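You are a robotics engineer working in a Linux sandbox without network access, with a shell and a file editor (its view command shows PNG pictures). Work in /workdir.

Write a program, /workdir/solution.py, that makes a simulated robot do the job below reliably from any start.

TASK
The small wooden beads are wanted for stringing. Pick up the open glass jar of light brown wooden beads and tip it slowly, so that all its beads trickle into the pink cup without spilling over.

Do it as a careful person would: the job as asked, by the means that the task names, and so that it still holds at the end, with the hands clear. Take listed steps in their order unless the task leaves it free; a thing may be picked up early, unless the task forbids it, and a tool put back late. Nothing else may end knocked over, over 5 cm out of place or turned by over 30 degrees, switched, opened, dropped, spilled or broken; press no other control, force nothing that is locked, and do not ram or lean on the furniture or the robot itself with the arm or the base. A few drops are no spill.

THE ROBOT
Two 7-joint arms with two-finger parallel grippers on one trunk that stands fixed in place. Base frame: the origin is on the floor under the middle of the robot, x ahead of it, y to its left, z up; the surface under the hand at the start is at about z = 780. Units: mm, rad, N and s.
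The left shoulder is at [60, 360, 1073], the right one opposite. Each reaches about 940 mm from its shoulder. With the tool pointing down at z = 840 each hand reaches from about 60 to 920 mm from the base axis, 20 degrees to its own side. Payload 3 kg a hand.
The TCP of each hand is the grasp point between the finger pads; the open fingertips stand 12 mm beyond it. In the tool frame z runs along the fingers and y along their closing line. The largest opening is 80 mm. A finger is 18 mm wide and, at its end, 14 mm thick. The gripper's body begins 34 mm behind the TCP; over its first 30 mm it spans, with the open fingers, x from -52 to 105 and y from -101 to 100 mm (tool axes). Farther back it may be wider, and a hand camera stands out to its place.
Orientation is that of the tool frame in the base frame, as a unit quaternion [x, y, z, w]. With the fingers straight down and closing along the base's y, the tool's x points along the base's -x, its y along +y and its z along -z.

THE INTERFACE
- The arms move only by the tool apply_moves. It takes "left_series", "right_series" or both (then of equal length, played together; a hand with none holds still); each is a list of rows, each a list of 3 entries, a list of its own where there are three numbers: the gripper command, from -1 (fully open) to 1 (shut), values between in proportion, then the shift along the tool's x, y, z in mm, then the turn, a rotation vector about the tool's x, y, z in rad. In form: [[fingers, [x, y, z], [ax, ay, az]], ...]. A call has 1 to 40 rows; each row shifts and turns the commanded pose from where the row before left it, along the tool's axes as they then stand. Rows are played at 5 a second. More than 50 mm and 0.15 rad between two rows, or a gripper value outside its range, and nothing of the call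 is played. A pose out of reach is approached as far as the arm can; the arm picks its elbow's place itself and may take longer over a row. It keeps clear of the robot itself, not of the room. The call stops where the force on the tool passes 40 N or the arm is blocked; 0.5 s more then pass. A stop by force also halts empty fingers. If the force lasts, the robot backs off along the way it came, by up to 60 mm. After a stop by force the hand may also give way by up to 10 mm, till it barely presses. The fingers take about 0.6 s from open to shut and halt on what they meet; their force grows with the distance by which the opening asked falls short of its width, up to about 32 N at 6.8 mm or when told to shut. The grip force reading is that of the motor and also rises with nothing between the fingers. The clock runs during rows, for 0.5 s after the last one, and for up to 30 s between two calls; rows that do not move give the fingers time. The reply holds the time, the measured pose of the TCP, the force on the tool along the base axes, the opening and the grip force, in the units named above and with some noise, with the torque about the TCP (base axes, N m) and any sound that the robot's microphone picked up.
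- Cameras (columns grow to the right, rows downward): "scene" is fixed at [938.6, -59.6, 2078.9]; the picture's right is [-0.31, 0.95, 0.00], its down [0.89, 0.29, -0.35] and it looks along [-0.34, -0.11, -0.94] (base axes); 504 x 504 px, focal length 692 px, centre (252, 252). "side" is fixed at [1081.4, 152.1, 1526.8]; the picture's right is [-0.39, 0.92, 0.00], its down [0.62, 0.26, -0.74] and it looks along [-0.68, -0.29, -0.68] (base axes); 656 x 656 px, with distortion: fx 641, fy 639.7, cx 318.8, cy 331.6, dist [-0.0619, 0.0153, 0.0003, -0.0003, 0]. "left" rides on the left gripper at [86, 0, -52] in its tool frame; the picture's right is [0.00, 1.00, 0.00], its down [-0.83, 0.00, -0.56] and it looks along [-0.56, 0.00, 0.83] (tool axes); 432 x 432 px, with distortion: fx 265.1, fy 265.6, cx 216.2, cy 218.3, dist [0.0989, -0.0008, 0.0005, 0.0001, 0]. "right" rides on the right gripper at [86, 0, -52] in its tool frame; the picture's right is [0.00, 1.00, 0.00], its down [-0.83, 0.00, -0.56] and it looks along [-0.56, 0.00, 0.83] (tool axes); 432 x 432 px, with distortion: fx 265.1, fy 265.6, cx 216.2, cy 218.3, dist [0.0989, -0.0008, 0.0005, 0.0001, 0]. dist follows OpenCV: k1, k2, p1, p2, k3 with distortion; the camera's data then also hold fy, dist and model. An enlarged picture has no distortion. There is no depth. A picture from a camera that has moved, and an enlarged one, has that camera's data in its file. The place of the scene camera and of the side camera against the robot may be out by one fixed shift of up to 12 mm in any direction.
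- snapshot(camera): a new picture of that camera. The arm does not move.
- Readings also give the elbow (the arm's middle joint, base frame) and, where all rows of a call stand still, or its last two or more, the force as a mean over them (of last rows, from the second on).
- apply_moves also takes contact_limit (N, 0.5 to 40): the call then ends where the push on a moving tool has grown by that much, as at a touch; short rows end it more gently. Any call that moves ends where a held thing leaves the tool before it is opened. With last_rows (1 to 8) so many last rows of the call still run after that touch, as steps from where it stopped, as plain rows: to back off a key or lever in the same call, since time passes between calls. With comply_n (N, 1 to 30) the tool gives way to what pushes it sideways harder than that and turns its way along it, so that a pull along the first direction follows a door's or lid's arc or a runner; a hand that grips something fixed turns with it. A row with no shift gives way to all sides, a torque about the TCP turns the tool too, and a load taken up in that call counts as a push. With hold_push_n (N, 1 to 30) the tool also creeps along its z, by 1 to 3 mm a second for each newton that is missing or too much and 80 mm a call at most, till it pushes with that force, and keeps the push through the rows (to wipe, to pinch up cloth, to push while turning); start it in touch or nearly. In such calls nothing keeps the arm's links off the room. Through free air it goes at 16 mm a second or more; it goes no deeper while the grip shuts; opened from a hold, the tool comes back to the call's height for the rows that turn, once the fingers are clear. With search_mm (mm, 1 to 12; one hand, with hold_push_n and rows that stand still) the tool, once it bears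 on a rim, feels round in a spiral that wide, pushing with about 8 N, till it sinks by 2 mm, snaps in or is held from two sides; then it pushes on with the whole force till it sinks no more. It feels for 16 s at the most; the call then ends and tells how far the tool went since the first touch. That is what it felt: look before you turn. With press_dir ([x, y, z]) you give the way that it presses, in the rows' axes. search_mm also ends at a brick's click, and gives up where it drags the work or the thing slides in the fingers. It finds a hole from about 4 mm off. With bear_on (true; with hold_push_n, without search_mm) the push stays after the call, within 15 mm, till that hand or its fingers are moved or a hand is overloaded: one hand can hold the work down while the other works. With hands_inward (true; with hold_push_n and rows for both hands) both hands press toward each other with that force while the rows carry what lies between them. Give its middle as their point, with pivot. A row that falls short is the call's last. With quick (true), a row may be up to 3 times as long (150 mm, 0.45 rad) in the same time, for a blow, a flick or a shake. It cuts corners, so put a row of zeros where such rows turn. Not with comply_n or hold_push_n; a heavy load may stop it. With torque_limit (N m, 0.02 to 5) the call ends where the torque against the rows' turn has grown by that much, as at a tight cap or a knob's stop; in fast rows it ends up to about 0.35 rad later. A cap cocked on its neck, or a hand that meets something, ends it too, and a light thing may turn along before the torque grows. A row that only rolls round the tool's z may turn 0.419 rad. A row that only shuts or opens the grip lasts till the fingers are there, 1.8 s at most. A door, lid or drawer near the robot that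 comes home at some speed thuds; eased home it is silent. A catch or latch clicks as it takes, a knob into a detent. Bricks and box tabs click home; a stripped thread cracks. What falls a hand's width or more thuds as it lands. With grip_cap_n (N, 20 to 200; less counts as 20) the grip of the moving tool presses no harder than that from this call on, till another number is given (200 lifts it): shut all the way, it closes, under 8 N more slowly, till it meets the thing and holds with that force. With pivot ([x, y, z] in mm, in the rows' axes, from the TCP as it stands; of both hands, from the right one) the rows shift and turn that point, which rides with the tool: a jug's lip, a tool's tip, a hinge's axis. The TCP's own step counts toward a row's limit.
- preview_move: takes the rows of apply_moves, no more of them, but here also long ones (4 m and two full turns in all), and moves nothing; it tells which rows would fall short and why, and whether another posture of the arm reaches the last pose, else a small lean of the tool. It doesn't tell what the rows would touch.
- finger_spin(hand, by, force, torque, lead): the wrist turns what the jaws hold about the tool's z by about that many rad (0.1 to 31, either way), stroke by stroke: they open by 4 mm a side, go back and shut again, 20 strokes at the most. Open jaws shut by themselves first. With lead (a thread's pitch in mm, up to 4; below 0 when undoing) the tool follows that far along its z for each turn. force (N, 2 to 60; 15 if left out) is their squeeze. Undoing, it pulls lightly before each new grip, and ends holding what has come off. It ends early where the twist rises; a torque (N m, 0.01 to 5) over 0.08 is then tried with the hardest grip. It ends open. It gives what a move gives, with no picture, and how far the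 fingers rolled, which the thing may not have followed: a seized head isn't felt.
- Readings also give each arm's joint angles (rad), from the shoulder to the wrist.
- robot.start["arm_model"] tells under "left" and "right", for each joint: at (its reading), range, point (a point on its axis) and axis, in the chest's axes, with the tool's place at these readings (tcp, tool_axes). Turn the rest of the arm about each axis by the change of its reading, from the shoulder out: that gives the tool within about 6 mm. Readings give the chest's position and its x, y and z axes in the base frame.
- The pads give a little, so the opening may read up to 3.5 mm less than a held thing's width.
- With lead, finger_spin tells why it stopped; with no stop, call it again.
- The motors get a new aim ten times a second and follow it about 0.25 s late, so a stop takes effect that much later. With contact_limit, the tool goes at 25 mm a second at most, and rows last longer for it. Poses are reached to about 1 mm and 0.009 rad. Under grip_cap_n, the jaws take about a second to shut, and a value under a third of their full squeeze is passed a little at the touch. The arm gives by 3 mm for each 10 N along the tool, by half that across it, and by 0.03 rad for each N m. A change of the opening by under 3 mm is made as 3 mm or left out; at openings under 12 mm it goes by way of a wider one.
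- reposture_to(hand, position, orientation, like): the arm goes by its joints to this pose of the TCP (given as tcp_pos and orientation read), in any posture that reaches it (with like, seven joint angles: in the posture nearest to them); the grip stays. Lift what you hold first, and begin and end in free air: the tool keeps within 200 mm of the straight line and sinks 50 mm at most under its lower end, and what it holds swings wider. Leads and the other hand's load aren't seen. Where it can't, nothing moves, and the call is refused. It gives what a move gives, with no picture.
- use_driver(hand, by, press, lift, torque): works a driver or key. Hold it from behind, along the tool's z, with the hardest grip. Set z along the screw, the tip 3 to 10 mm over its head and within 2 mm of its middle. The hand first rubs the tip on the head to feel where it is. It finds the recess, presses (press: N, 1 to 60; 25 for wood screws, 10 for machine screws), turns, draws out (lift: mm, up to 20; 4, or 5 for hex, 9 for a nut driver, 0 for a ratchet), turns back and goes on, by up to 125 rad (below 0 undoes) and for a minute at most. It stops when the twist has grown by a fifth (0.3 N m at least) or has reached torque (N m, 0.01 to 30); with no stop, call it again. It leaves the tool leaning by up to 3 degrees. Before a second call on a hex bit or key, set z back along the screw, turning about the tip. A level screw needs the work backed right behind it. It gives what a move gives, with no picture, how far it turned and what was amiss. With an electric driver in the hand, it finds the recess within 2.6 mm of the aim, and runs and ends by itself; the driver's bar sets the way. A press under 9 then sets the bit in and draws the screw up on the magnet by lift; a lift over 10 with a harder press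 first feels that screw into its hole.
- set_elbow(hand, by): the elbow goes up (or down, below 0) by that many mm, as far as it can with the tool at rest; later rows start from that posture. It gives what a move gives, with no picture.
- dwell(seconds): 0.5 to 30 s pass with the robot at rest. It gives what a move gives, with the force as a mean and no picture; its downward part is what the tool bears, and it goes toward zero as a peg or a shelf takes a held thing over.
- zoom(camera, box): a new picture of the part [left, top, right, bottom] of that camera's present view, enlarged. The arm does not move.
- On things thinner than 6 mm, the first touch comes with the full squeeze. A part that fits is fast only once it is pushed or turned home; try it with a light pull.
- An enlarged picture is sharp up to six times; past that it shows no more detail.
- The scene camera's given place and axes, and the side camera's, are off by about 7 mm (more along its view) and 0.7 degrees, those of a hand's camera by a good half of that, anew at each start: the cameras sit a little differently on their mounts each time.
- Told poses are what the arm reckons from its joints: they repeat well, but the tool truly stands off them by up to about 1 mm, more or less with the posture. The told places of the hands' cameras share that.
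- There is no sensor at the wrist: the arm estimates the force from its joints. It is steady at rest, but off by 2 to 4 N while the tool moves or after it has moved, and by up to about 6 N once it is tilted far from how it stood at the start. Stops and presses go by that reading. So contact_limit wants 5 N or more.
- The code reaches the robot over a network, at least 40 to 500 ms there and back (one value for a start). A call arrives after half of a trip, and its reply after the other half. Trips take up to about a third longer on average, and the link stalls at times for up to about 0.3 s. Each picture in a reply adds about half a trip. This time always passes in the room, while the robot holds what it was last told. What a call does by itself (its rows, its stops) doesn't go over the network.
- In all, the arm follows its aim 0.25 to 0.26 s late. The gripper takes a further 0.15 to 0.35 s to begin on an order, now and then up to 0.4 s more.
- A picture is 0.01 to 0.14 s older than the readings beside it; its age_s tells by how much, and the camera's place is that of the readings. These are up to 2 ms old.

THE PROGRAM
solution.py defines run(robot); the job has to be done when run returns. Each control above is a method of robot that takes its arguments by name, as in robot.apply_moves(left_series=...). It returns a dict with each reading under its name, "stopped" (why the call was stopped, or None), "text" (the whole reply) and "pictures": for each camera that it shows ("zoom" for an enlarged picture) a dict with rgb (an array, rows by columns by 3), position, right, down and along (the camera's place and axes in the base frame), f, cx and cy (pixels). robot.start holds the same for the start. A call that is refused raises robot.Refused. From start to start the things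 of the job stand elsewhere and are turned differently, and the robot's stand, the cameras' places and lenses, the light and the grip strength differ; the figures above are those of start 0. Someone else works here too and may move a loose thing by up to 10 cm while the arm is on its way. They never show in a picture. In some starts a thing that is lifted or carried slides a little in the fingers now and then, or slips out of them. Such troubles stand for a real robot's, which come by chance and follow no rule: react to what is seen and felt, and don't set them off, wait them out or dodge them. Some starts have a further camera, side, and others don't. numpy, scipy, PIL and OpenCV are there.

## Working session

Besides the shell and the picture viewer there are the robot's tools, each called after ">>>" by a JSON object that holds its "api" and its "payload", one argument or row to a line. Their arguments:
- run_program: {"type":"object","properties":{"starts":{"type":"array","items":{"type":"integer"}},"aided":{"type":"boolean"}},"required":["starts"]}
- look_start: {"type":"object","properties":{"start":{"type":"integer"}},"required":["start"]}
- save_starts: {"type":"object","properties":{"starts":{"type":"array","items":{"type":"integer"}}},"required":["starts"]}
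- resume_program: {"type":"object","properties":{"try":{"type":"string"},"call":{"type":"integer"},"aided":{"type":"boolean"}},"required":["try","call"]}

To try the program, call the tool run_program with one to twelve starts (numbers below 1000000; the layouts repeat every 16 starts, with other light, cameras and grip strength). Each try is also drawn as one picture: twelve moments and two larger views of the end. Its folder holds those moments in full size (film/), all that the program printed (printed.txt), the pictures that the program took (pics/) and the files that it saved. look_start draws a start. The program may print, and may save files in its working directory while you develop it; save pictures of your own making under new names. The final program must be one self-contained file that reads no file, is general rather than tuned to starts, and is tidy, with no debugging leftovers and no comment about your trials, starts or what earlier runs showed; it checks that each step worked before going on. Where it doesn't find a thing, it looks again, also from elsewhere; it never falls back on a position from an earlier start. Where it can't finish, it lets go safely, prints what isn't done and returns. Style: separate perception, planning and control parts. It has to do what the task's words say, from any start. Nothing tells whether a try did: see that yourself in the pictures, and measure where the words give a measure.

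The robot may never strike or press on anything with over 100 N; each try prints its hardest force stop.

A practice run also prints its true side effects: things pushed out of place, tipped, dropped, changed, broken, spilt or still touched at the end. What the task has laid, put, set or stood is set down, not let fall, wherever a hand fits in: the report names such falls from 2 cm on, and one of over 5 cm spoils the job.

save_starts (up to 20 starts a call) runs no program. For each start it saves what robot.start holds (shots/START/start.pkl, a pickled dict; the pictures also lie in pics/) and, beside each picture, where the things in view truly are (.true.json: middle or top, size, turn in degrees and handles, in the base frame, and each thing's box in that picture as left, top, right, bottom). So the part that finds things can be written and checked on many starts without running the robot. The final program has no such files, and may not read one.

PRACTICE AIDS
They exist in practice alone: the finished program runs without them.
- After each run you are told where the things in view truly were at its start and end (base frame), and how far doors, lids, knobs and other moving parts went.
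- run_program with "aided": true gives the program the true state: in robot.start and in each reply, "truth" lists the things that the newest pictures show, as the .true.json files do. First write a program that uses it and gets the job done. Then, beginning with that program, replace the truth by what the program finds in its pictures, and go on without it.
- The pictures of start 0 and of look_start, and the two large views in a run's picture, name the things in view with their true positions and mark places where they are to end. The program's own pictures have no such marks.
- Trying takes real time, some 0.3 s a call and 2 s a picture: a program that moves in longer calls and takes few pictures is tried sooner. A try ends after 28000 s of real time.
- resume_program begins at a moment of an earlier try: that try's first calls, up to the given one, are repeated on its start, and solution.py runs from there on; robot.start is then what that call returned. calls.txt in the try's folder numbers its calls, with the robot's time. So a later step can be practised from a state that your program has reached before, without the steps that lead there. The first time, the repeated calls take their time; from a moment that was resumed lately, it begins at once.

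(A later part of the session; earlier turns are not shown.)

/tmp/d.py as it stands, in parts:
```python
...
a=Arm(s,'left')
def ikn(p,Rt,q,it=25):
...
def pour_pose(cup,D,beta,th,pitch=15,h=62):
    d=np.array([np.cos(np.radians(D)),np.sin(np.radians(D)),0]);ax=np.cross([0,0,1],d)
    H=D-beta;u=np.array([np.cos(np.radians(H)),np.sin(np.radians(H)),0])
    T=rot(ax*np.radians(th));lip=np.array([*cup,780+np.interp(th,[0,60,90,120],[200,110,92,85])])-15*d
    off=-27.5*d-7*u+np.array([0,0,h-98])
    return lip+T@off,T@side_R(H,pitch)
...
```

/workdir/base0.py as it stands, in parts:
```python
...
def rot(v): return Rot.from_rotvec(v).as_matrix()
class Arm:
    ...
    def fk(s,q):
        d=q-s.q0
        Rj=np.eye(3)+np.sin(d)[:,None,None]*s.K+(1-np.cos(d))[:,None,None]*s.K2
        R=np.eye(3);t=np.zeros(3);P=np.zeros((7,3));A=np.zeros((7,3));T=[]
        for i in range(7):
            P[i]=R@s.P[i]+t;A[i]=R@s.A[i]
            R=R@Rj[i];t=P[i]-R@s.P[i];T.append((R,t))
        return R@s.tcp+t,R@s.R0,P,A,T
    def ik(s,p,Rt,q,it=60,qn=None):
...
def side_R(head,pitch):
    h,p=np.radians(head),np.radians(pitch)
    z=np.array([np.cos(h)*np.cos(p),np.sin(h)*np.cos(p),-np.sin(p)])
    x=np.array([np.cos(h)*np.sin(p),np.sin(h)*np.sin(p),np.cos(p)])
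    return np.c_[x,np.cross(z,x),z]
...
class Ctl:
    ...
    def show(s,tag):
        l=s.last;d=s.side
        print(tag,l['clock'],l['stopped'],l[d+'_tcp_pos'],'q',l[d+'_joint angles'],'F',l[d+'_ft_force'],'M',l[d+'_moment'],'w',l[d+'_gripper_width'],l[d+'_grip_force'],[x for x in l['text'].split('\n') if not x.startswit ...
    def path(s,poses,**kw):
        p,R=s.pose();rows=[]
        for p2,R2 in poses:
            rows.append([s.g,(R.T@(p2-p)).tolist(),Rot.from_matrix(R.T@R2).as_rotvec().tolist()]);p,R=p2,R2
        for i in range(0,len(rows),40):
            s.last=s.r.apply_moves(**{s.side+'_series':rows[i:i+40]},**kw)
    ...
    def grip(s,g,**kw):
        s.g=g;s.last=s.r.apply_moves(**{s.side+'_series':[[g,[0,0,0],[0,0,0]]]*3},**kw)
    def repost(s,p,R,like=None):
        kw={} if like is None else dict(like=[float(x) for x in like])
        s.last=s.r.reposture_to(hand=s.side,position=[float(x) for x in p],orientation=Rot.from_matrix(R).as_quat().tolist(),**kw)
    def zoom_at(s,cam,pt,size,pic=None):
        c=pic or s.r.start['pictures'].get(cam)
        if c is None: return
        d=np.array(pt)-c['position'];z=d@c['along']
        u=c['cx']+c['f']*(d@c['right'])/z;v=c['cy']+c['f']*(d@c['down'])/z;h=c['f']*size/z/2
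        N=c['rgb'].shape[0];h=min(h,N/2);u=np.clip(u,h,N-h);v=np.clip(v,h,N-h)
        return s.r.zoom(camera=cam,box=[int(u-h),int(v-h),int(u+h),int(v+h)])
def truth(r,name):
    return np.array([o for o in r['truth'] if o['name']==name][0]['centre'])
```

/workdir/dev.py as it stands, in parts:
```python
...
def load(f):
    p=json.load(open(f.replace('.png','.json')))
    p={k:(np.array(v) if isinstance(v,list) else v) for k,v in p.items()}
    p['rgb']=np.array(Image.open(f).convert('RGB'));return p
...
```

```bash
cd /workdir; python3 - <<'E'
src=open('/tmp/d.py').read().split('for cup in')[0]
exec(src)
for cup in [(541,-251),(666,-105),(453,-106),(429,-290),(542,1),(631,-174),(700,-200)]:
  az=np.degrees(np.arctan2(cup[1]-360,cup[0]-60)).round()
  print('cup',cup,'az',az)
  for beta in [-50,-35,35,50]:
    line=''
    for dl in ([-70,-55,-40,-25] if beta<0 else [-50,-30,25,40,55,70]):
        H=az+dl;D=H+beta
        q=np.array([.3,.8,0,1.8,1.8,1.2,.6]) if dl<0 else np.array([.7,.8,0,1.8,-1.8,1.2,-.6])
        qs=[];oks=[];zs=[]
        for th in range(0,141,10):
            q,ok=ikn(*pour_pose(cup,D,beta,th),q,60 if th==0 else 12);qs.append(q);oks.append(ok)
        qs=np.array(qs);m=np.minimum(qs-a.lim[:,0],a.lim[:,1]-qs);m[:,3]-=0.36
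        if all(oks): print('  ',beta,'dl',dl,'D',D,'margin',m.min().round(2),m.min(0).argmin()+1,'q0',qs[0],'q1',qs[-1])
        else: print('  ',beta,'dl',dl,'D',D,''.join('.x'[not o] for o in oks))
E
```

```text
cup (541, -251) az -52.0
   -50 dl -70 D -172.0 .............xx
   -50 dl -55 D -157.0 ..............x
   -50 dl -40 D -142.0 ..............x
   -50 dl -25 D -127.0 ..........xxxxx
   -35 dl -70 D -157.0 margin 0.19 2 q0 [0.59 1.   0.03 1.12 1.35 1.38 1.04] q1 [ 1.92  1.53 -1.25  1.72  0.52 -0.01  1.45]
   -35 dl -55 D -142.0 margin 0.14 2 q0 [0.62 0.8  0.04 1.47 1.57 1.12 0.91] q1 [ 1.96  1.59 -1.35  1.62  0.32  0.37  1.77]
   -35 dl -40 D -127.0 margin 0.11 7 q0 [0.66 0.67 0.06 1.68 1.85 0.89 0.77] q1 [ 1.89  1.55 -1.34  1.41  0.17  0.76  1.97]
   -35 dl -25 D -112.0 .............xx
   35 dl -50 D -67.0 .......xxxxxxxx
   35 dl -30 D -47.0 ......xxxxxxxxx
   35 dl 25 D 8.0 margin 0.51 2 q0 [ 1.05  0.59 -0.03  1.79 -2.25  0.71 -0.58] q1 [ 0.32  1.22  0.67  1.01  0.63  1.31 -2.37]
   35 dl 40 D 23.0 margin 0.55 2 q0 [ 1.03  0.67  0.09  1.68 -1.92  0.95 -0.79] q1 [ 0.1   1.18  0.94  1.38  0.57  0.85 -2.34]
   35 dl 55 D 38.0 margin 0.39 2 q0 [ 1.09  0.8   0.1   1.48 -1.65  1.18 -0.91] q1 [-0.07  1.34  1.2   1.62  0.3   0.38 -2.18]
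   35 dl 70 D 53.0 margin 0.2 2 q0 [ 1.14  1.    0.1   1.13 -1.45  1.43 -1.03] q1 [-0.12  1.53  1.26  1.72 -0.47 -0.   -1.5 ]
   50 dl -50 D -52.0 .......xxxxxxxx
   50 dl -30 D -32.0 ......xxxxxxxxx
   50 dl 25 D 23.0 .........xxxxxx
   50 dl 40 D 38.0 margin 0.03 2 q0 [ 1.03  0.7   0.09  1.64 -1.91  0.94 -0.81] q1 [-0.17  1.7   1.35  1.73 -0.49  0.03 -1.78]
   50 dl 55 D 53.0 ..............x
   50 dl 70 D 68.0 .............xx
cup (666, -105) az -37.0
   -50 dl -70 D -157.0 .............xx
   -50 dl -55 D -142.0 ..............x
   -50 dl -40 D -127.0 ..............x
   -50 dl -25 D -112.0 ..........xxxxx
   -35 dl -70 D -142.0 margin 0.2 2 q0 [ 0.36  0.94 -0.01  1.23  1.39  1.38  0.99] q1 [ 1.71  1.53 -1.25  1.77  0.56 -0.02  1.43]
   -35 dl -55 D -127.0 margin 0.14 2 q0 [ 0.4   0.75 -0.01  1.55  1.61  1.13  0.88] q1 [ 1.75  1.59 -1.34  1.68  0.34  0.36  1.76]
   -35 dl -40 D -112.0 margin 0.12 7 q0 [0.44 0.63 0.01 1.74 1.9  0.91 0.75] q1 [ 1.68  1.55 -1.35  1.48  0.19  0.75  1.96]
   -35 dl -25 D -97.0 ..............x
   35 dl -50 D -52.0 .......xxxxxxxx
   35 dl -30 D -32.0 ......xxxxxxxxx
   35 dl 25 D 23.0 margin 0.55 2 q0 [ 0.83  0.56 -0.05  1.84 -2.24  0.73 -0.56] q1 [-0.01  1.17  0.74  1.15  0.6   1.24 -2.39]
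   35 dl 40 D 38.0 margin 0.55 2 q0 [ 0.82  0.64  0.04  1.73 -1.9   0.95 -0.76] q1 [-0.22  1.18  1.    1.48  0.53  0.79 -2.34]
   35 dl 55 D 53.0 margin 0.36 2 q0 [ 0.87  0.76  0.06  1.53 -1.62  1.17 -0.89] q1 [-0.38  1.37  1.24  1.7   0.22  0.32 -2.13]
   35 dl 70 D 68.0 margin 0.2 2 q0 [ 0.92  0.96  0.06  1.21 -1.42  1.42 -1.  ] q1 [-0.4   1.53  1.24  1.77 -0.61 -0.04 -1.37]
   50 dl -50 D -37.0 .......xxxxxxxx
   50 dl -30 D -17.0 ......xxxxxxxxx
   50 dl 25 D 38.0 ..........xxxxx
   50 dl 40 D 53.0 ..............x
   50 dl 55 D 68.0 ..............x
   50 dl 70 D 83.0 .............xx
cup (453, -106) az -50.0
   -50 dl -70 D -170.0 ...........xxxx
   -50 dl -55 D -155.0 ..............x
   -50 dl -40 D -140.0 margin 0.14 2 q0 [0.53 0.32 0.05 2.25 1.93 1.03 0.55] q1 [ 2.26  1.59 -1.14  1.98  2.18 -0.19  0.14]
   -50 dl -25 D -125.0 .............xx
   -35 dl -70 D -155.0 margin 0.0 6 q0 [0.48 0.53 0.02 1.92 1.37 1.38 0.71] q1 [ 2.12  1.2  -0.98  2.22  1.16 -0.4   0.75]
   -35 dl -55 D -140.0 margin 0.18 2 q0 [0.49 0.4  0.03 2.13 1.62 1.2  0.64] q1 [ 2.37  1.55 -1.27  2.27  0.61  0.17  1.59]
   -35 dl -40 D -125.0 margin 0.17 2 q0 [0.53 0.29 0.05 2.29 1.93 1.03 0.54] q1 [ 2.36  1.56 -1.33  2.14  0.4   0.54  1.84]
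   -35 dl -25 D -110.0 .........xxxxxx
   35 dl -50 D -65.0 ........xxxxxxx
   35 dl -30 D -45.0 .......xxxxxxxx
   35 dl 25 D 10.0 .........xxxxxx
   35 dl 40 D 25.0 margin 0.37 4 q0 [ 1.07  0.29  0.09  2.29 -1.95  1.06 -0.55] q1 [-0.55  1.3   1.28  2.15  0.12  0.51 -2.2 ]
   35 dl 55 D 40.0 margin 0.22 2 q0 [ 1.12  0.4   0.11  2.13 -1.66  1.24 -0.64] q1 [-0.62  1.51  1.27  2.28 -0.48  0.16 -1.68]
   35 dl 70 D 55.0 margin 0.25 2 q0 [ 1.15  0.53  0.12  1.92 -1.42  1.43 -0.7 ] q1 [-0.5   1.47  1.15  1.99 -2.23 -0.13  0.15]
   50 dl -50 D -50.0 ........xxxxxxx
   50 dl -30 D -30.0 .......xxxxxxxx
   50 dl 25 D 25.0 .............xx
   50 dl 40 D 40.0 margin 0.15 2 q0 [ 1.07  0.32  0.09  2.25 -1.95  1.06 -0.56] q1 [-0.52  1.58  1.14  1.98 -2.16 -0.21 -0.15]
   50 dl 55 D 55.0 ..............x
   50 dl 70 D 70.0 ............xxx
cup (429, -290) az -60.0
   -50 dl -70 D -180.0 .............xx
   -50 dl -55 D -165.0 ..............x
   -50 dl -40 D -150.0 ..............x
   -50 dl -25 D -135.0 ..........xxxxx
   -35 dl -70 D -165.0 margin 0.2 2 q0 [0.71 0.88 0.06 1.33 1.35 1.35 0.96] q1 [ 2.15  1.52 -1.23  1.83  0.65 -0.04  1.35]
   -35 dl -55 D -150.0 margin 0.14 2 q0 [0.73 0.71 0.07 1.62 1.58 1.11 0.85] q1 [ 2.2   1.58 -1.34  1.75  0.37  0.34  1.74]
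   -35 dl -40 D -135.0 margin 0.13 7 q0 [0.77 0.59 0.09 1.8  1.88 0.9  0.71] q1 [ 2.14  1.56 -1.35  1.57  0.22  0.72  1.94]
   -35 dl -25 D -120.0 ..............x
   35 dl -50 D -75.0 .......xxxxxxxx
   35 dl -30 D -55.0 ......xxxxxxxxx
   35 dl 25 D 0.0 margin 0.58 2 q0 [ 1.19  0.52  0.01  1.91 -2.26  0.76 -0.55] q1 [ 0.32  1.15  0.8   1.27  0.56  1.19 -2.4 ]
   35 dl 40 D 15.0 margin 0.54 2 q0 [ 1.17  0.6   0.12  1.8  -1.93  0.99 -0.74] q1 [ 0.11  1.18  1.05  1.56  0.49  0.75 -2.34]
   35 dl 55 D 30.0 margin 0.33 2 q0 [ 1.22  0.72  0.13  1.61 -1.67  1.21 -0.86] q1 [-0.04  1.39  1.26  1.77  0.13  0.29 -2.08]
   35 dl 70 D 45.0 margin 0.2 2 q0 [ 1.28  0.9   0.13  1.31 -1.46  1.45 -0.95] q1 [-0.04  1.52  1.22  1.82 -0.74 -0.06 -1.25]
   50 dl -50 D -60.0 .......xxxxxxxx
   50 dl -30 D -40.0 ......xxxxxxxxx
   50 dl 25 D 15.0 ...........xxxx
   50 dl 40 D 30.0 margin 0.01 6 q0 [ 1.16  0.63  0.12  1.76 -1.92  0.98 -0.76] q1 [ 0.26  1.4   0.87  1.24 -2.06 -0.57  0.23]
   50 dl 55 D 45.0 ..............x
   50 dl 70 D 60.0 .............xx
cup (542, 1) az -37.0
   -50 dl -70 D -157.0 ...........xxxx
   -50 dl -55 D -142.0 ..............x
   -50 dl -40 D -127.0 margin 0.12 2 q0 [0.34 0.3  0.01 2.28 1.93 1.04 0.55] q1 [ 2.07  1.61 -1.15  2.02  2.19 -0.17  0.15]
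   -50 dl -25 D -112.0 ..............x
   -35 dl -70 D -142.0 margin 0.23 2 q0 [ 0.28  0.51 -0.03  1.94  1.38  1.4   0.7 ] q1 [ 2.05  1.5  -1.17  2.03  2.26 -0.09 -0.15]
   -35 dl -55 D -127.0 margin 0.18 2 q0 [ 0.3   0.38 -0.01  2.15  1.62  1.22  0.63] q1 [ 2.17  1.55 -1.26  2.29  0.64  0.16  1.56]
   -35 dl -40 D -112.0 margin 0.15 2 q0 [0.33 0.28 0.01 2.31 1.93 1.05 0.53] q1 [ 2.16  1.57 -1.33  2.17  0.43  0.54  1.82]
   -35 dl -25 D -97.0 .........xxxxxx
   35 dl -50 D -52.0 ........xxxxxxx
   35 dl -30 D -32.0 .......xxxxxxxx
   35 dl 25 D 23.0 .........xxxxxx
   35 dl 40 D 38.0 margin 0.35 4 q0 [ 0.89  0.27  0.04  2.32 -1.95  1.06 -0.53] q1 [-0.81  1.31  1.29  2.18  0.1   0.51 -2.19]
   35 dl 55 D 53.0 margin 0.22 2 q0 [ 0.93  0.38  0.06  2.16 -1.65  1.23 -0.63] q1 [-0.88  1.51  1.27  2.3  -0.5   0.16 -1.67]
   35 dl 70 D 68.0 margin 0.25 2 q0 [ 0.96  0.51  0.08  1.95 -1.41  1.41 -0.69] q1 [-0.76  1.48  1.15  2.02 -2.23 -0.12  0.14]
   50 dl -50 D -37.0 ........xxxxxxx
   50 dl -30 D -17.0 .......xxxxxxxx
   50 dl 25 D 38.0 .............xx
   50 dl 40 D 53.0 margin 0.15 2 q0 [ 0.89  0.3   0.04  2.28 -1.95  1.05 -0.54] q1 [-0.77  1.58  1.14  2.01 -2.17 -0.2  -0.16]
   50 dl 55 D 68.0 ..............x
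   50 dl 70 D 83.0 ............xxx
cup (631, -174) az -43.0
   -50 dl -70 D -163.0 .............xx
   -50 dl -55 D -148.0 ..............x
   -50 dl -40 D -133.0 ..............x
   -50 dl -25 D -118.0 .........xxxxxx
   -35 dl -70 D -148.0 margin 0.19 2 q0 [0.45 1.02 0.01 1.1  1.37 1.39 1.05] q1 [ 1.76  1.54 -1.26  1.7   0.5   0.01  1.48]
   -35 dl -55 D -133.0 margin 0.14 2 q0 [0.49 0.81 0.01 1.45 1.58 1.13 0.92] q1 [ 1.79  1.59 -1.35  1.6   0.31  0.38  1.78]
   -35 dl -40 D -118.0 margin 0.1 7 q0 [0.53 0.68 0.03 1.66 1.87 0.9  0.78] q1 [ 1.72  1.55 -1.34  1.38  0.16  0.78  1.98]
   -35 dl -25 D -103.0 .............xx
   35 dl -50 D -58.0 .......xxxxxxxx
   35 dl -30 D -38.0 ......xxxxxxxxx
   35 dl 25 D 17.0 margin 0.5 2 q0 [ 0.91  0.6  -0.04  1.77 -2.23  0.7  -0.59] q1 [ 0.19  1.23  0.66  0.98  0.64  1.32 -2.36]
   35 dl 40 D 32.0 margin 0.55 2 q0 [ 0.9   0.68  0.06  1.66 -1.9   0.94 -0.8 ] q1 [-0.03  1.18  0.92  1.36  0.58  0.85 -2.34]
   35 dl 55 D 47.0 margin 0.39 2 q0 [ 0.95  0.81  0.08  1.45 -1.63  1.17 -0.92] q1 [-0.21  1.34  1.2   1.6   0.32  0.38 -2.18]
   35 dl 70 D 62.0 margin 0.2 2 q0 [ 1.    1.02  0.08  1.09 -1.43  1.42 -1.05] q1 [-0.26  1.53  1.26  1.7  -0.46 -0.   -1.51]
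   50 dl -50 D -43.0 .......xxxxxxxx
   50 dl -30 D -23.0 ......xxxxxxxxx
   50 dl 25 D 32.0 .........xxxxxx
   50 dl 40 D 47.0 margin 0.03 2 q0 [ 0.9   0.71  0.06  1.61 -1.89  0.93 -0.82] q1 [-0.31  1.7   1.36  1.71 -0.48  0.03 -1.78]
   50 dl 55 D 62.0 ..............x
   50 dl 70 D 77.0 .............xx
cup (700, -200) az -41.0
   -50 dl -70 D -161.0 xxxx..........x
   -50 dl -55 D -146.0 margin 0.03 2 q0 [ 0.5   1.12 -0.    0.93  1.51  1.11  1.16] q1 [ 1.47  1.7  -1.26  1.27  1.04 -0.15  1.07]
   -50 dl -40 D -131.0 ..............x
   -50 dl -25 D -116.0 margin 0.0 7 q0 [0.6  0.83 0.03 1.4  2.11 0.6  0.77] q1 [ 1.53  1.71 -1.46  1.18  0.22  0.59  2.08]
   -35 dl -70 D -146.0 xxxx...........
   -35 dl -55 D -131.0 margin 0.16 2 q0 [ 0.49  1.06 -0.    1.03  1.52  1.11  1.11] q1 [ 1.5   1.57 -1.32  1.18  0.12  0.55  1.9 ]
   -35 dl -40 D -116.0 margin 0.02 7 q0 [0.54 0.88 0.01 1.33 1.79 0.85 0.95] q1 [ 1.3   1.55 -1.2   0.75 -0.06  1.05  2.06]
   -35 dl -25 D -101.0 ..........xxxxx
   35 dl -50 D -56.0 ......xxxxxxxxx
   35 dl -30 D -36.0 .....xxxxxxxxxx
   35 dl 25 D 19.0 ............xxx
   35 dl 40 D 34.0 margin 0.26 4 q0 [ 0.85  0.89  0.06  1.32 -1.82  0.89 -0.96] q1 [ 0.3   1.34  0.61  0.73  0.75  1.13 -2.24]
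   35 dl 55 D 49.0 margin 0.46 2 q0 [ 0.92  1.07  0.07  1.02 -1.57  1.15 -1.12] q1 [ 0.09  1.27  0.91  1.16  0.65  0.62 -2.27]
   35 dl 70 D 64.0 xxxx...........
   50 dl -50 D -41.0 ......xxxxxxxxx
   50 dl -30 D -21.0 .....xxxxxxxxxx
   50 dl 25 D 34.0 margin 0.4 2 q0 [ 0.79  0.83  0.05  1.4  -2.13  0.64 -0.8 ] q1 [ 0.08  1.29  0.91  1.14  0.79  0.7  -2.54]
   50 dl 40 D 49.0 margin 0.14 2 q0 [ 0.85  0.93  0.07  1.26 -1.8   0.88 -0.99] q1 [-0.11  1.59  1.35  1.38  0.13  0.16 -2.23]
   50 dl 55 D 64.0 margin 0.04 2 q0 [ 0.92  1.13  0.06  0.92 -1.54  1.14 -1.16] q1 [-0.03  1.69  1.25  1.26 -1.08 -0.16 -1.01]
   50 dl 70 D 79.0 xxxx..........x
```

```bash
cd /workdir; cat > /tmp/f.py <<'E'
exec(open('/tmp/d.py').read().split('for cup in')[0])
def follow(q,p2,R2,step=20,turn=.05):
    p,R,*_=a.fk(q);w=Rot.from_matrix(R2@R.T).as_rotvec()
    n=int(max(1,np.ceil(np.linalg.norm(p2-p)/step),np.ceil(np.linalg.norm(w)/turn)))
    for k in range(1,n+1):
        q,ok=a.ik(p+(p2-p)*k/n,rot(w*k/n)@R,q,it=8)
    return q,ok
if __name__=='__main__':
    q=np.array([-0.169, 0.091, 0.12, 2.525, 1.85, 1.098, 0.52])
    for p,R,ref in [([552.3, 261.0, 882.1],side_R(-60,0),[-0.262, 0.447, 0.072, 2.461, 1.878, 1.466, 0.211]),([617.1, 148.8, 841.7],side_R(-60,15),[-0.028, 0.546, 0.188, 2.222, 2.089, 1.018, 0.291]),([658.7, 76.9, 841.8],side_R(-60,15),[0.072, 0.651, 0.236, 2.019, 2.178, 0.885, 0.304]),([658.5, 77.4, 990.9],side_R(-60,15),[0.051, 0.318, 0.283, 2.115, 2.066, 0.78, 0.59])]:
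        q,ok=follow(q,np.array(p),R);print(q,np.array(ref),ok)
    for cup in [(541,-251),(666,-105),(453,-106),(429,-290),(631,-174)]:
        az=np.degrees(np.arctan2(cup[1]-360,cup[0]-60)).round();res=[]
        for beta in [0,-15,-30,-45]:
          for d0 in [-45,-60,-75]:
            for d1 in [-60,-75,-90,-105,-120,-135]:
                q,ok=ikn(*pour_pose(cup,az+d0+beta,beta,0),np.array([.3,.8,0,1.8,1.8,1.2,.6]),40)
                qs=[q]
                for th in range(10,141,10):
                    if not ok: break
                    D=az+beta+np.interp(th,[40,140],[d0,d1])
                    q,ok=follow(q,*pour_pose(cup,D,beta,th),step=40,turn=.1);qs.append(q)
                if ok:
                    qs=np.array(qs);m=np.minimum(qs-a.lim[:,0],a.lim[:,1]-qs);m[:,3]-=0.36
                    res.append((m.min().round(2),beta,d0,d1,m.min(0).argmin()+1,qs[-1]))
        res.sort(key=lambda r:-r[0]);print(cup,az,len(res))
        for r in res[:8]: print('   ',*r)
E
time python3 /tmp/f.py
```

```text
[-0.26  0.44  0.07  2.46  1.88  1.47  0.21] [-0.26  0.45  0.07  2.46  1.88  1.47  0.21] True
[-0.02  0.54  0.18  2.22  2.09  1.02  0.29] [-0.03  0.55  0.19  2.22  2.09  1.02  0.29] True
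[0.08 0.65 0.23 2.02 2.17 0.89 0.32] [0.07 0.65 0.24 2.02 2.18 0.89 0.3 ] True
[0.06 0.32 0.27 2.12 2.07 0.78 0.59] [0.05 0.32 0.28 2.12 2.07 0.78 0.59] True
(541, -251) -52.0 53
    0.89 -45 -45 -135 2 [ 0.55  0.84  0.27  1.51  1.71  0.82 -1.88]
    0.85 -45 -60 -135 2 [ 0.53  0.85  0.31  1.51  1.69  0.8  -1.89]
    0.75 -45 -60 -120 5 [ 0.63  0.77  0.23  1.59  2.11  0.66 -2.09]
    0.73 -45 -45 -120 5 [ 0.69  0.77  0.16  1.59  2.13  0.69 -2.07]
    0.47 0 -75 -135 4 [ 1.82  1.26 -1.15  1.65 -0.21  0.16  1.55]
    0.42 -45 -75 -120 4 [ 0.59  0.78  0.28  1.58  2.09  0.64 -2.1 ]
    0.42 -45 -75 -135 4 [ 0.52  0.85  0.32  1.51  1.69  0.8  -1.89]
    0.41 0 -60 -135 7 [ 1.8   1.22 -1.12  1.64 -0.37  0.18  1.67]
(666, -105) -37.0 53
    0.93 -45 -45 -135 6 [ 0.41  0.78  0.12  1.58  1.82  0.89 -1.91]
    0.9 -45 -60 -135 2 [ 0.37  0.79  0.18  1.58  1.8   0.87 -1.92]
    0.66 -45 -60 -120 5 [ 0.51  0.72  0.06  1.66  2.2   0.74 -2.08]
    0.63 -45 -45 -120 5 [ 0.59  0.72 -0.03  1.67  2.23  0.77 -2.05]
    0.57 -45 -75 -120 4 [ 0.44  0.73  0.15  1.66  2.18  0.7  -2.1 ]
    0.57 -45 -75 -135 4 [ 0.34  0.79  0.22  1.58  1.78  0.85 -1.92]
    0.47 0 -75 -135 2 [ 1.62  1.26 -1.17  1.71 -0.18  0.15  1.55]
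    0.41 0 -60 -135 7 [ 1.59  1.22 -1.14  1.71 -0.35  0.16  1.66]
(453, -106) -50.0 20
    0.51 -45 -60 -135 4 [ 0.6   0.43  0.05  2.17  1.94  1.06 -2.15]
    0.51 -45 -75 -135 4 [ 0.53  0.43  0.13  2.17  1.93  1.04 -2.16]
    0.46 -45 -45 -135 4 [ 0.69  0.43 -0.04  2.17  1.96  1.09 -2.14]
    0.42 -45 -60 -120 4 [ 0.78  0.37 -0.06  2.26  2.31  0.97 -2.25]
    0.42 -45 -75 -120 4 [ 0.68  0.38  0.04  2.25  2.3   0.94 -2.28]
    0.41 -45 -45 -120 4 [ 0.91  0.38 -0.19  2.26  2.32  1.   -2.23]
    0.35 -30 -60 -75 2 [ 2.28  1.38 -1.17  2.31  0.74 -0.13  1.26]
    0.34 -30 -45 -75 4 [ 2.28  1.37 -1.2   2.34  0.52 -0.14  1.46]
(429, -290) -60.0 51
    0.95 -45 -60 -135 2 [ 0.64  0.76  0.33  1.65  1.75  0.81 -1.97]
    0.87 -45 -45 -135 6 [ 0.69  0.75  0.27  1.65  1.78  0.84 -1.96]
    0.7 -45 -75 -120 4 [ 0.71  0.7   0.3   1.72  2.16  0.67 -2.18]
    0.7 -45 -75 -135 4 [ 0.6   0.77  0.37  1.65  1.73  0.79 -1.97]
    0.68 -45 -60 -120 5 [ 0.79  0.69  0.2   1.73  2.19  0.71 -2.15]
    0.64 -45 -45 -120 5 [ 0.89  0.68  0.08  1.73  2.22  0.76 -2.11]
    0.41 -15 -75 -105 2 [ 2.1   1.32 -1.21  1.82 -0.01  0.07  1.62]
    0.34 0 -75 -135 7 [ 2.03  1.19 -1.16  1.77 -0.44  0.14  1.74]
(631, -174) -43.0 52
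    0.89 -45 -45 -135 2 [ 0.45  0.84  0.21  1.49  1.74  0.84 -1.87]
    0.84 -45 -60 -135 2 [ 0.43  0.85  0.24  1.49  1.73  0.83 -1.87]
    0.73 -45 -60 -120 5 [ 0.53  0.78  0.17  1.57  2.13  0.68 -2.06]
    0.71 -45 -45 -120 5 [ 0.59  0.77  0.1   1.58  2.15  0.7  -2.04]
    0.47 0 -60 -135 7 [ 1.64  1.24 -1.13  1.63 -0.29  0.19  1.61]
    0.42 0 -75 -120 7 [ 1.63  1.26 -1.1   1.47 -0.21  0.55  1.65]
    0.42 0 -75 -135 4 [ 1.67  1.28 -1.15  1.63 -0.13  0.17  1.5 ]
    0.4 -15 -45 -105 7 [ 1.69  1.31 -1.18  1.66 -0.11  0.13  1.68]
real	0m17.587s
user	0m17.684s
sys	0m0.084s
```

```bash
cd /workdir; cat > /tmp/g.py <<'E'
import sys; sys.path.insert(0,'/workdir')
from kin0 import *
import json,glob
np.set_printoptions(precision=2,suppress=True,linewidth=170)
E=np.array([[.7071,.7071],[.7071,-.7071]])
for i in range(16):
    s=pickle.load(open(f'shots/{i}/start.pkl','rb'));p=s['pictures']['left']
    R=Rot.from_quat(s['left_orientation']).as_matrix()
    T={o['name']:np.array(o['centre'][:2]) for f in glob.glob(f'shots/{i}/pics/*.true.json') for o in json.load(open(f))['things']}
    t=T['jar of turquoise glass beads']
    print(i,R.T@(p['position']-s['left_tcp_pos']),R.T@p['along'],p['f'],p['cx'],p['cy'],p.get('dist'),p.get('model'),p['rgb'].shape[0],'jar',(E@(T['jar of wooden beads']-t)).round(),'cup',(E@(T['weighing cup']-t)).round(),{c:q.get('model') for c,q in s['pictures'].items() if c in('scene','side')})
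E
python3 /tmp/g.py
```

```text
0 [ 86.1    0.13 -52.2 ] [-0.56  0.    0.83] 265.1 216.2 218.3 [ 0.1 -0.   0.   0.   0. ] radial 432 jar [251. -74.] cup [ -60. -155.] {'scene': None, 'side': 'radial'}
1 [ 86.3    0.3  -52.27] [-0.56  0.    0.83] 265.1 216.2 218.3 [ 0.1 -0.   0.   0.   0. ] radial 432 jar [ 414. -238.] cup [ 132. -120.] {'scene': None, 'side': 'radial'}
2 [ 86.2   0.2 -52.3] [-0.56  0.    0.83] 265.1 216.2 218.3 [ 0.1 -0.   0.   0.   0. ] radial 432 jar [ 385. -267.] cup [ -29. -235.] {'scene': None, 'side': 'radial'}
3 [ 86.4  -0.4 -52.1] [-0.56 -0.    0.83] 265.1 216.2 218.3 [ 0.1 -0.   0.   0.   0. ] radial 432 jar [ 345. -129.] cup [ -21. -221.] {'scene': None, 'side': 'radial'}
4 [ 86.3   -0.13 -52.1 ] [-0.56  0.    0.83] 265.1 216.2 218.3 [ 0.1 -0.   0.   0.   0. ] radial 432 jar [ 373. -273.] cup [  30. -220.] {'scene': None}
5 [ 86.6   0.2 -52.1] [-0.56  0.    0.83] 265.1 216.2 218.3 [ 0.1 -0.   0.   0.   0. ] radial 432 jar [ 229. -249.] cup [ 128. -127.] {'scene': None}
6 [ 86.6  -0.3 -52.2] [-0.56 -0.    0.83] 265.1 216.2 218.3 [ 0.1 -0.   0.   0.   0. ] radial 432 jar [224. -93.] cup [  61. -154.] {'scene': None, 'side': 'radial'}
7 [ 86.5    0.1  -52.13] [-0.56 -0.    0.83] 265.1 216.2 218.3 [ 0.1 -0.   0.   0.   0. ] radial 432 jar [ 407. -231.] cup [ -62. -276.] {'scene': None, 'side': 'radial'}
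8 [ 86.6   -0.03 -52.17] [-0.56  0.    0.83] 265.1 216.2 218.3 [ 0.1 -0.   0.   0.   0. ] radial 432 jar [ 232. -168.] cup [ -23. -223.] {'scene': None, 'side': 'radial'}
9 [ 86.31   0.3  -52.43] [-0.56 -0.    0.83] 265.1 216.2 218.3 [ 0.1 -0.   0.   0.   0. ] radial 432 jar [ 203. -197.] cup [ -52. -145.] {'scene': None, 'side': 'radial'}
10 [ 86.3   -0.3  -51.97] [-0.56  0.    0.83] 265.1 216.2 218.3 [ 0.1 -0.   0.   0.   0. ] radial 432 jar [ 246. -222.] cup [-117. -156.] {'scene': None, 'side': 'radial'}
11 [ 86.6   -0.27 -52.13] [-0.56 -0.    0.83] 265.1 216.2 218.3 [ 0.1 -0.   0.   0.   0. ] radial 432 jar [ 259. -165.] cup [ 119. -232.] {'scene': None}
12 [ 86.8  -0.1 -52. ] [-0.56  0.    0.83] 265.1 216.2 218.3 [ 0.1 -0.   0.   0.   0. ] radial 432 jar [ 307. -153.] cup [  72. -182.] {'scene': None, 'side': 'radial'}
13 [ 86.1  -0.3 -52.1] [-0.56  0.    0.83] 265.1 216.2 218.3 [ 0.1 -0.   0.   0.   0. ] radial 432 jar [ 279. -264.] cup [   8. -146.] {'scene': None, 'side': 'radial'}
14 [ 86.5   -0.32 -51.83] [-0.56 -0.    0.83] 265.1 216.2 218.3 [ 0.1 -0.   0.   0.   0. ] radial 432 jar [ 213. -235.] cup [  13. -128.] {'scene': None, 'side': 'radial'}
15 [ 85.9  -0.4 -51.9] [-0.56  0.    0.83] 265.1 216.2 218.3 [ 0.1 -0.   0.   0.   0. ] radial 432 jar [ 203. -196.] cup [  34. -212.] {'scene': None, 'side': 'radial'}
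```

View /workdir/view/m_left0.png

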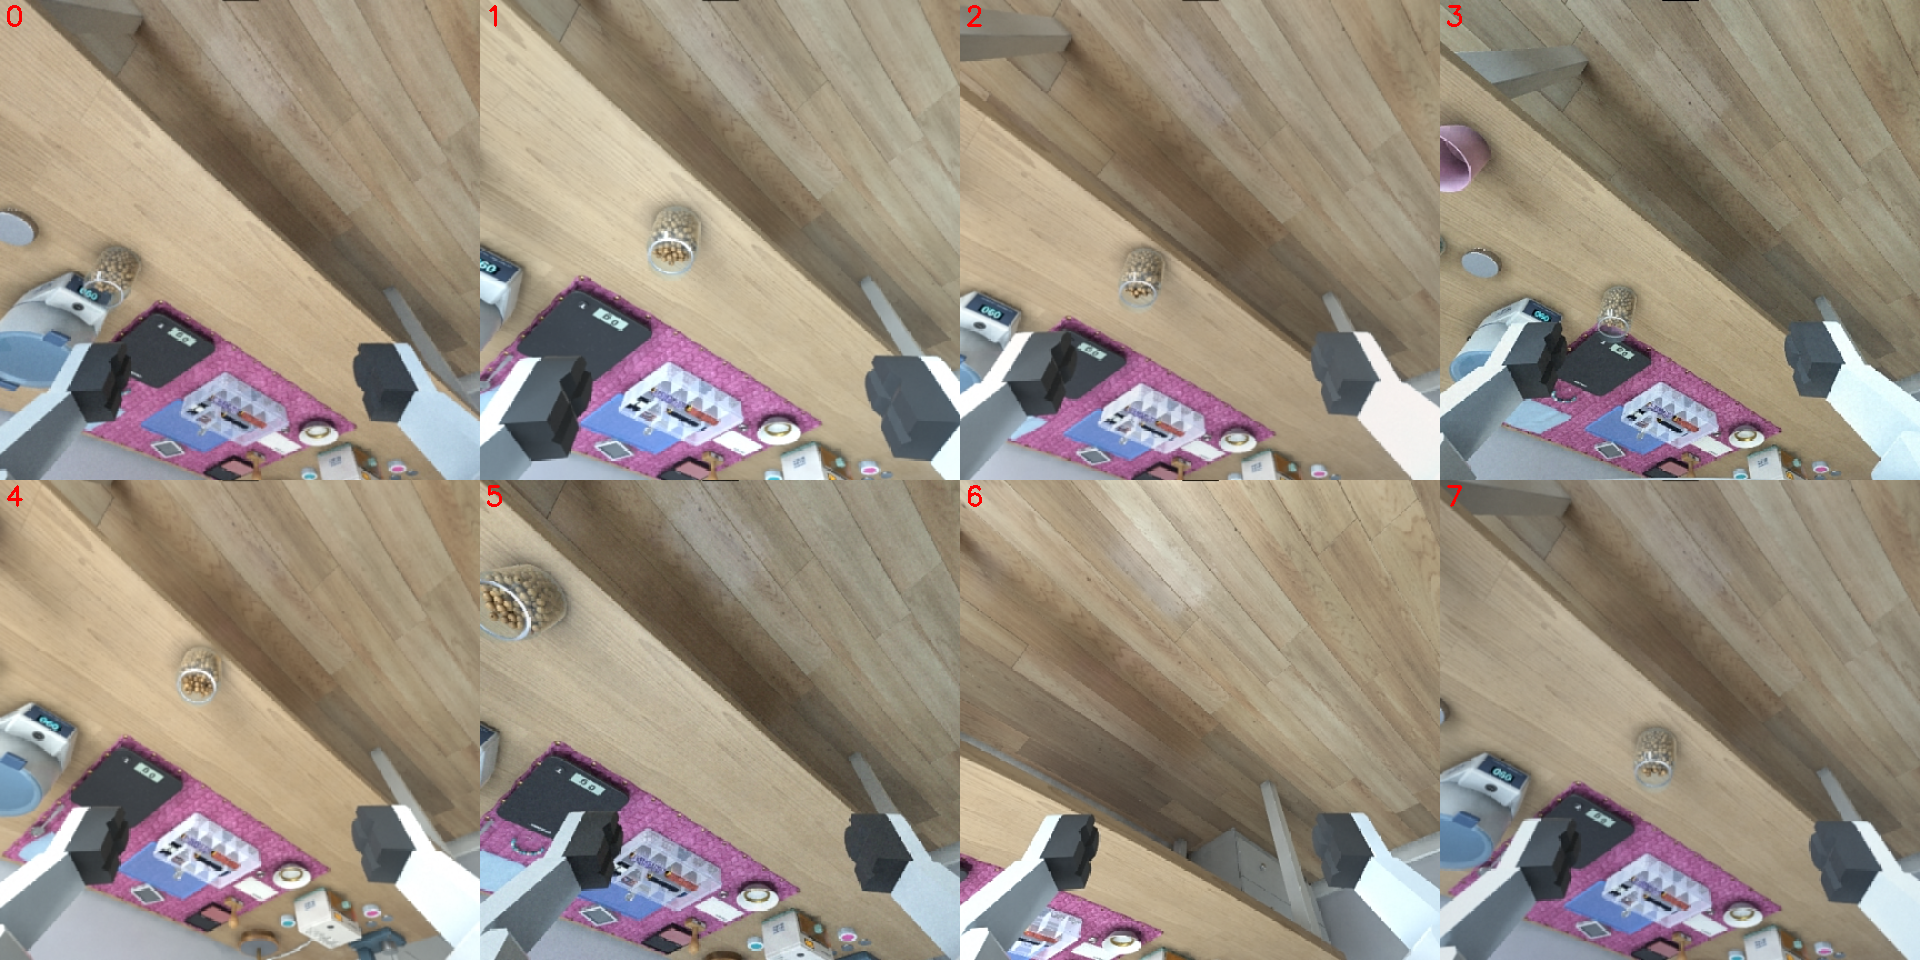

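```bash
cd /workdir; cat > /tmp/h.py <<'E'
import pickle,numpy as np,cv2
from PIL import Image
ims=[]
for i in range(16):
    s=pickle.load(open(f'shots/{i}/start.pkl','rb'))
    im=s['pictures']['left']['rgb'][270:432].copy()
    im=cv2.resize(im,None,fx=1.45,fy=1.45,interpolation=cv2.INTER_CUBIC)
    cv2.putText(im,str(i),(300,25),0,0.9,(255,0,0),2);ims.append(im)
ims+= [np.zeros_like(im)]*2
Image.fromarray(np.vstack([np.hstack(ims[k:k+3]) for k in range(0,18,3)])).save('view/a.png')
E
python3 /tmp/h.py
```

```text
(no output)
```

View /workdir/view/a.png

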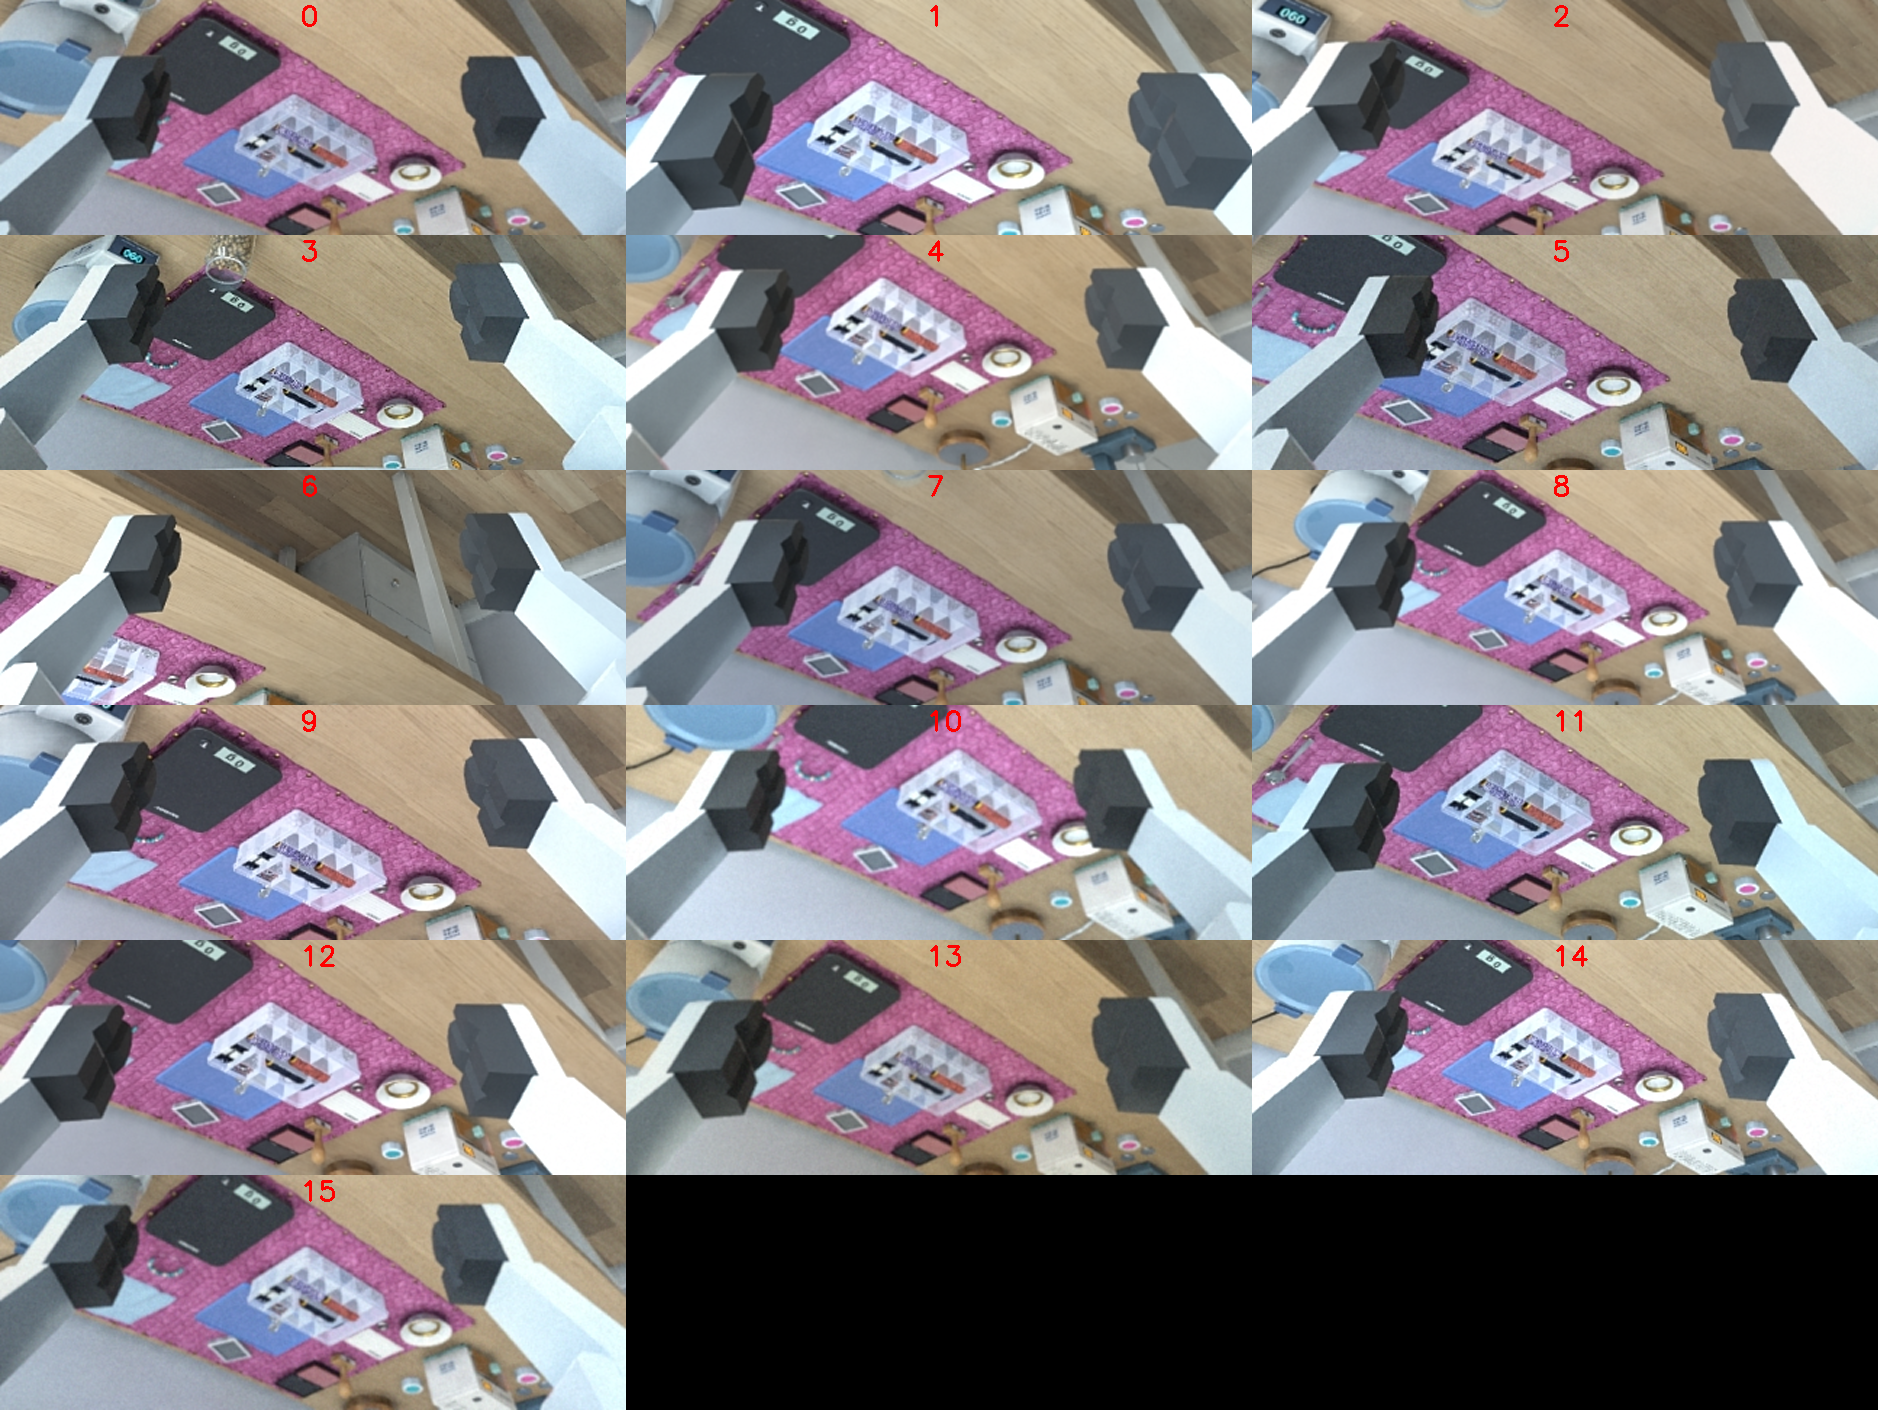

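```bash
cd /workdir; cat base0.py > solution.py; cat >> solution.py <<'E'
def pour_pose(cup,D,beta,th,pitch=15,h=62):
    d=np.array([np.cos(np.radians(D)),np.sin(np.radians(D)),0]);ax=np.cross([0,0,1],d)
    H=D-beta;u=np.array([np.cos(np.radians(H)),np.sin(np.radians(H)),0])
    T=rot(ax*np.radians(th));lip=np.array([*cup[:2],780+np.interp(th,[0,40,60,70,90,110,150],[195,140,114,106,94,90,90])])-18*d
    off=-27.5*d-7*u+np.array([0,0,h-98])
    return lip+T@off,T@side_R(H,pitch)
def run(robot):
    c=Ctl(robot);jar=truth(robot.start,'jar of wooden beads');cup=truth(robot.start,'weighing cup')
    R=side_R(-60,15);u=np.array([np.cos(np.radians(-60)),np.sin(np.radians(-60)),0])
    g=np.array([jar[0],jar[1],780+62.])
    c.repost(g-150*u+[0,0,60],R,like=[0,0.7,0.3,1.9,1.9,0.9,0.4]);c.show('rep')
    for gg in (0.5,-1):
        c.grip(gg);c.show('g')
        robot.zoom(camera='left',box=[0,216,216,432]);robot.zoom(camera='left',box=[216,216,432,432])
    c.line(g-70*u,R)
    c.line(g-7*u,R,step=10,contact_limit=6);c.show('c')
    c.grip(1);c.show('grip')
    c.line(g-7*u+[0,0,100],R,step=20);c.show('lift')
    az=np.degrees(np.arctan2(cup[1]-360,cup[0]-60));beta=-45
    P=lambda th:pour_pose(cup,az+beta+np.interp(th,[40,140],[-50,-130]),beta,th)
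    c.line(*P(0));c.show('over')
    robot.snapshot(camera='left')
    c.path([P(t) for t in np.arange(4,51,2)]);c.show('50')
    for t0 in range(50,140,10):
        c.path([P(t) for t in np.arange(t0+1,t0+10.1,1)]);c.show(str(t0+10))
        robot.snapshot(camera='left');c.zoom_at('side',cup+[0,0,50],260)
    c.path([P(t) for t in np.arange(135,-1,-5)]);c.show('back')
    c.line(g-7*u+[0,0,100],R);c.line(g-7*u+[0,0,10],R);c.line(g-7*u,R,step=3);c.show('down')
    c.grip(-1);c.line(g-100*u,R);c.show('out')
    c.zoom_at('scene',cup,400);c.zoom_at('scene',cup,120)
E
```

```text
(no output)
```

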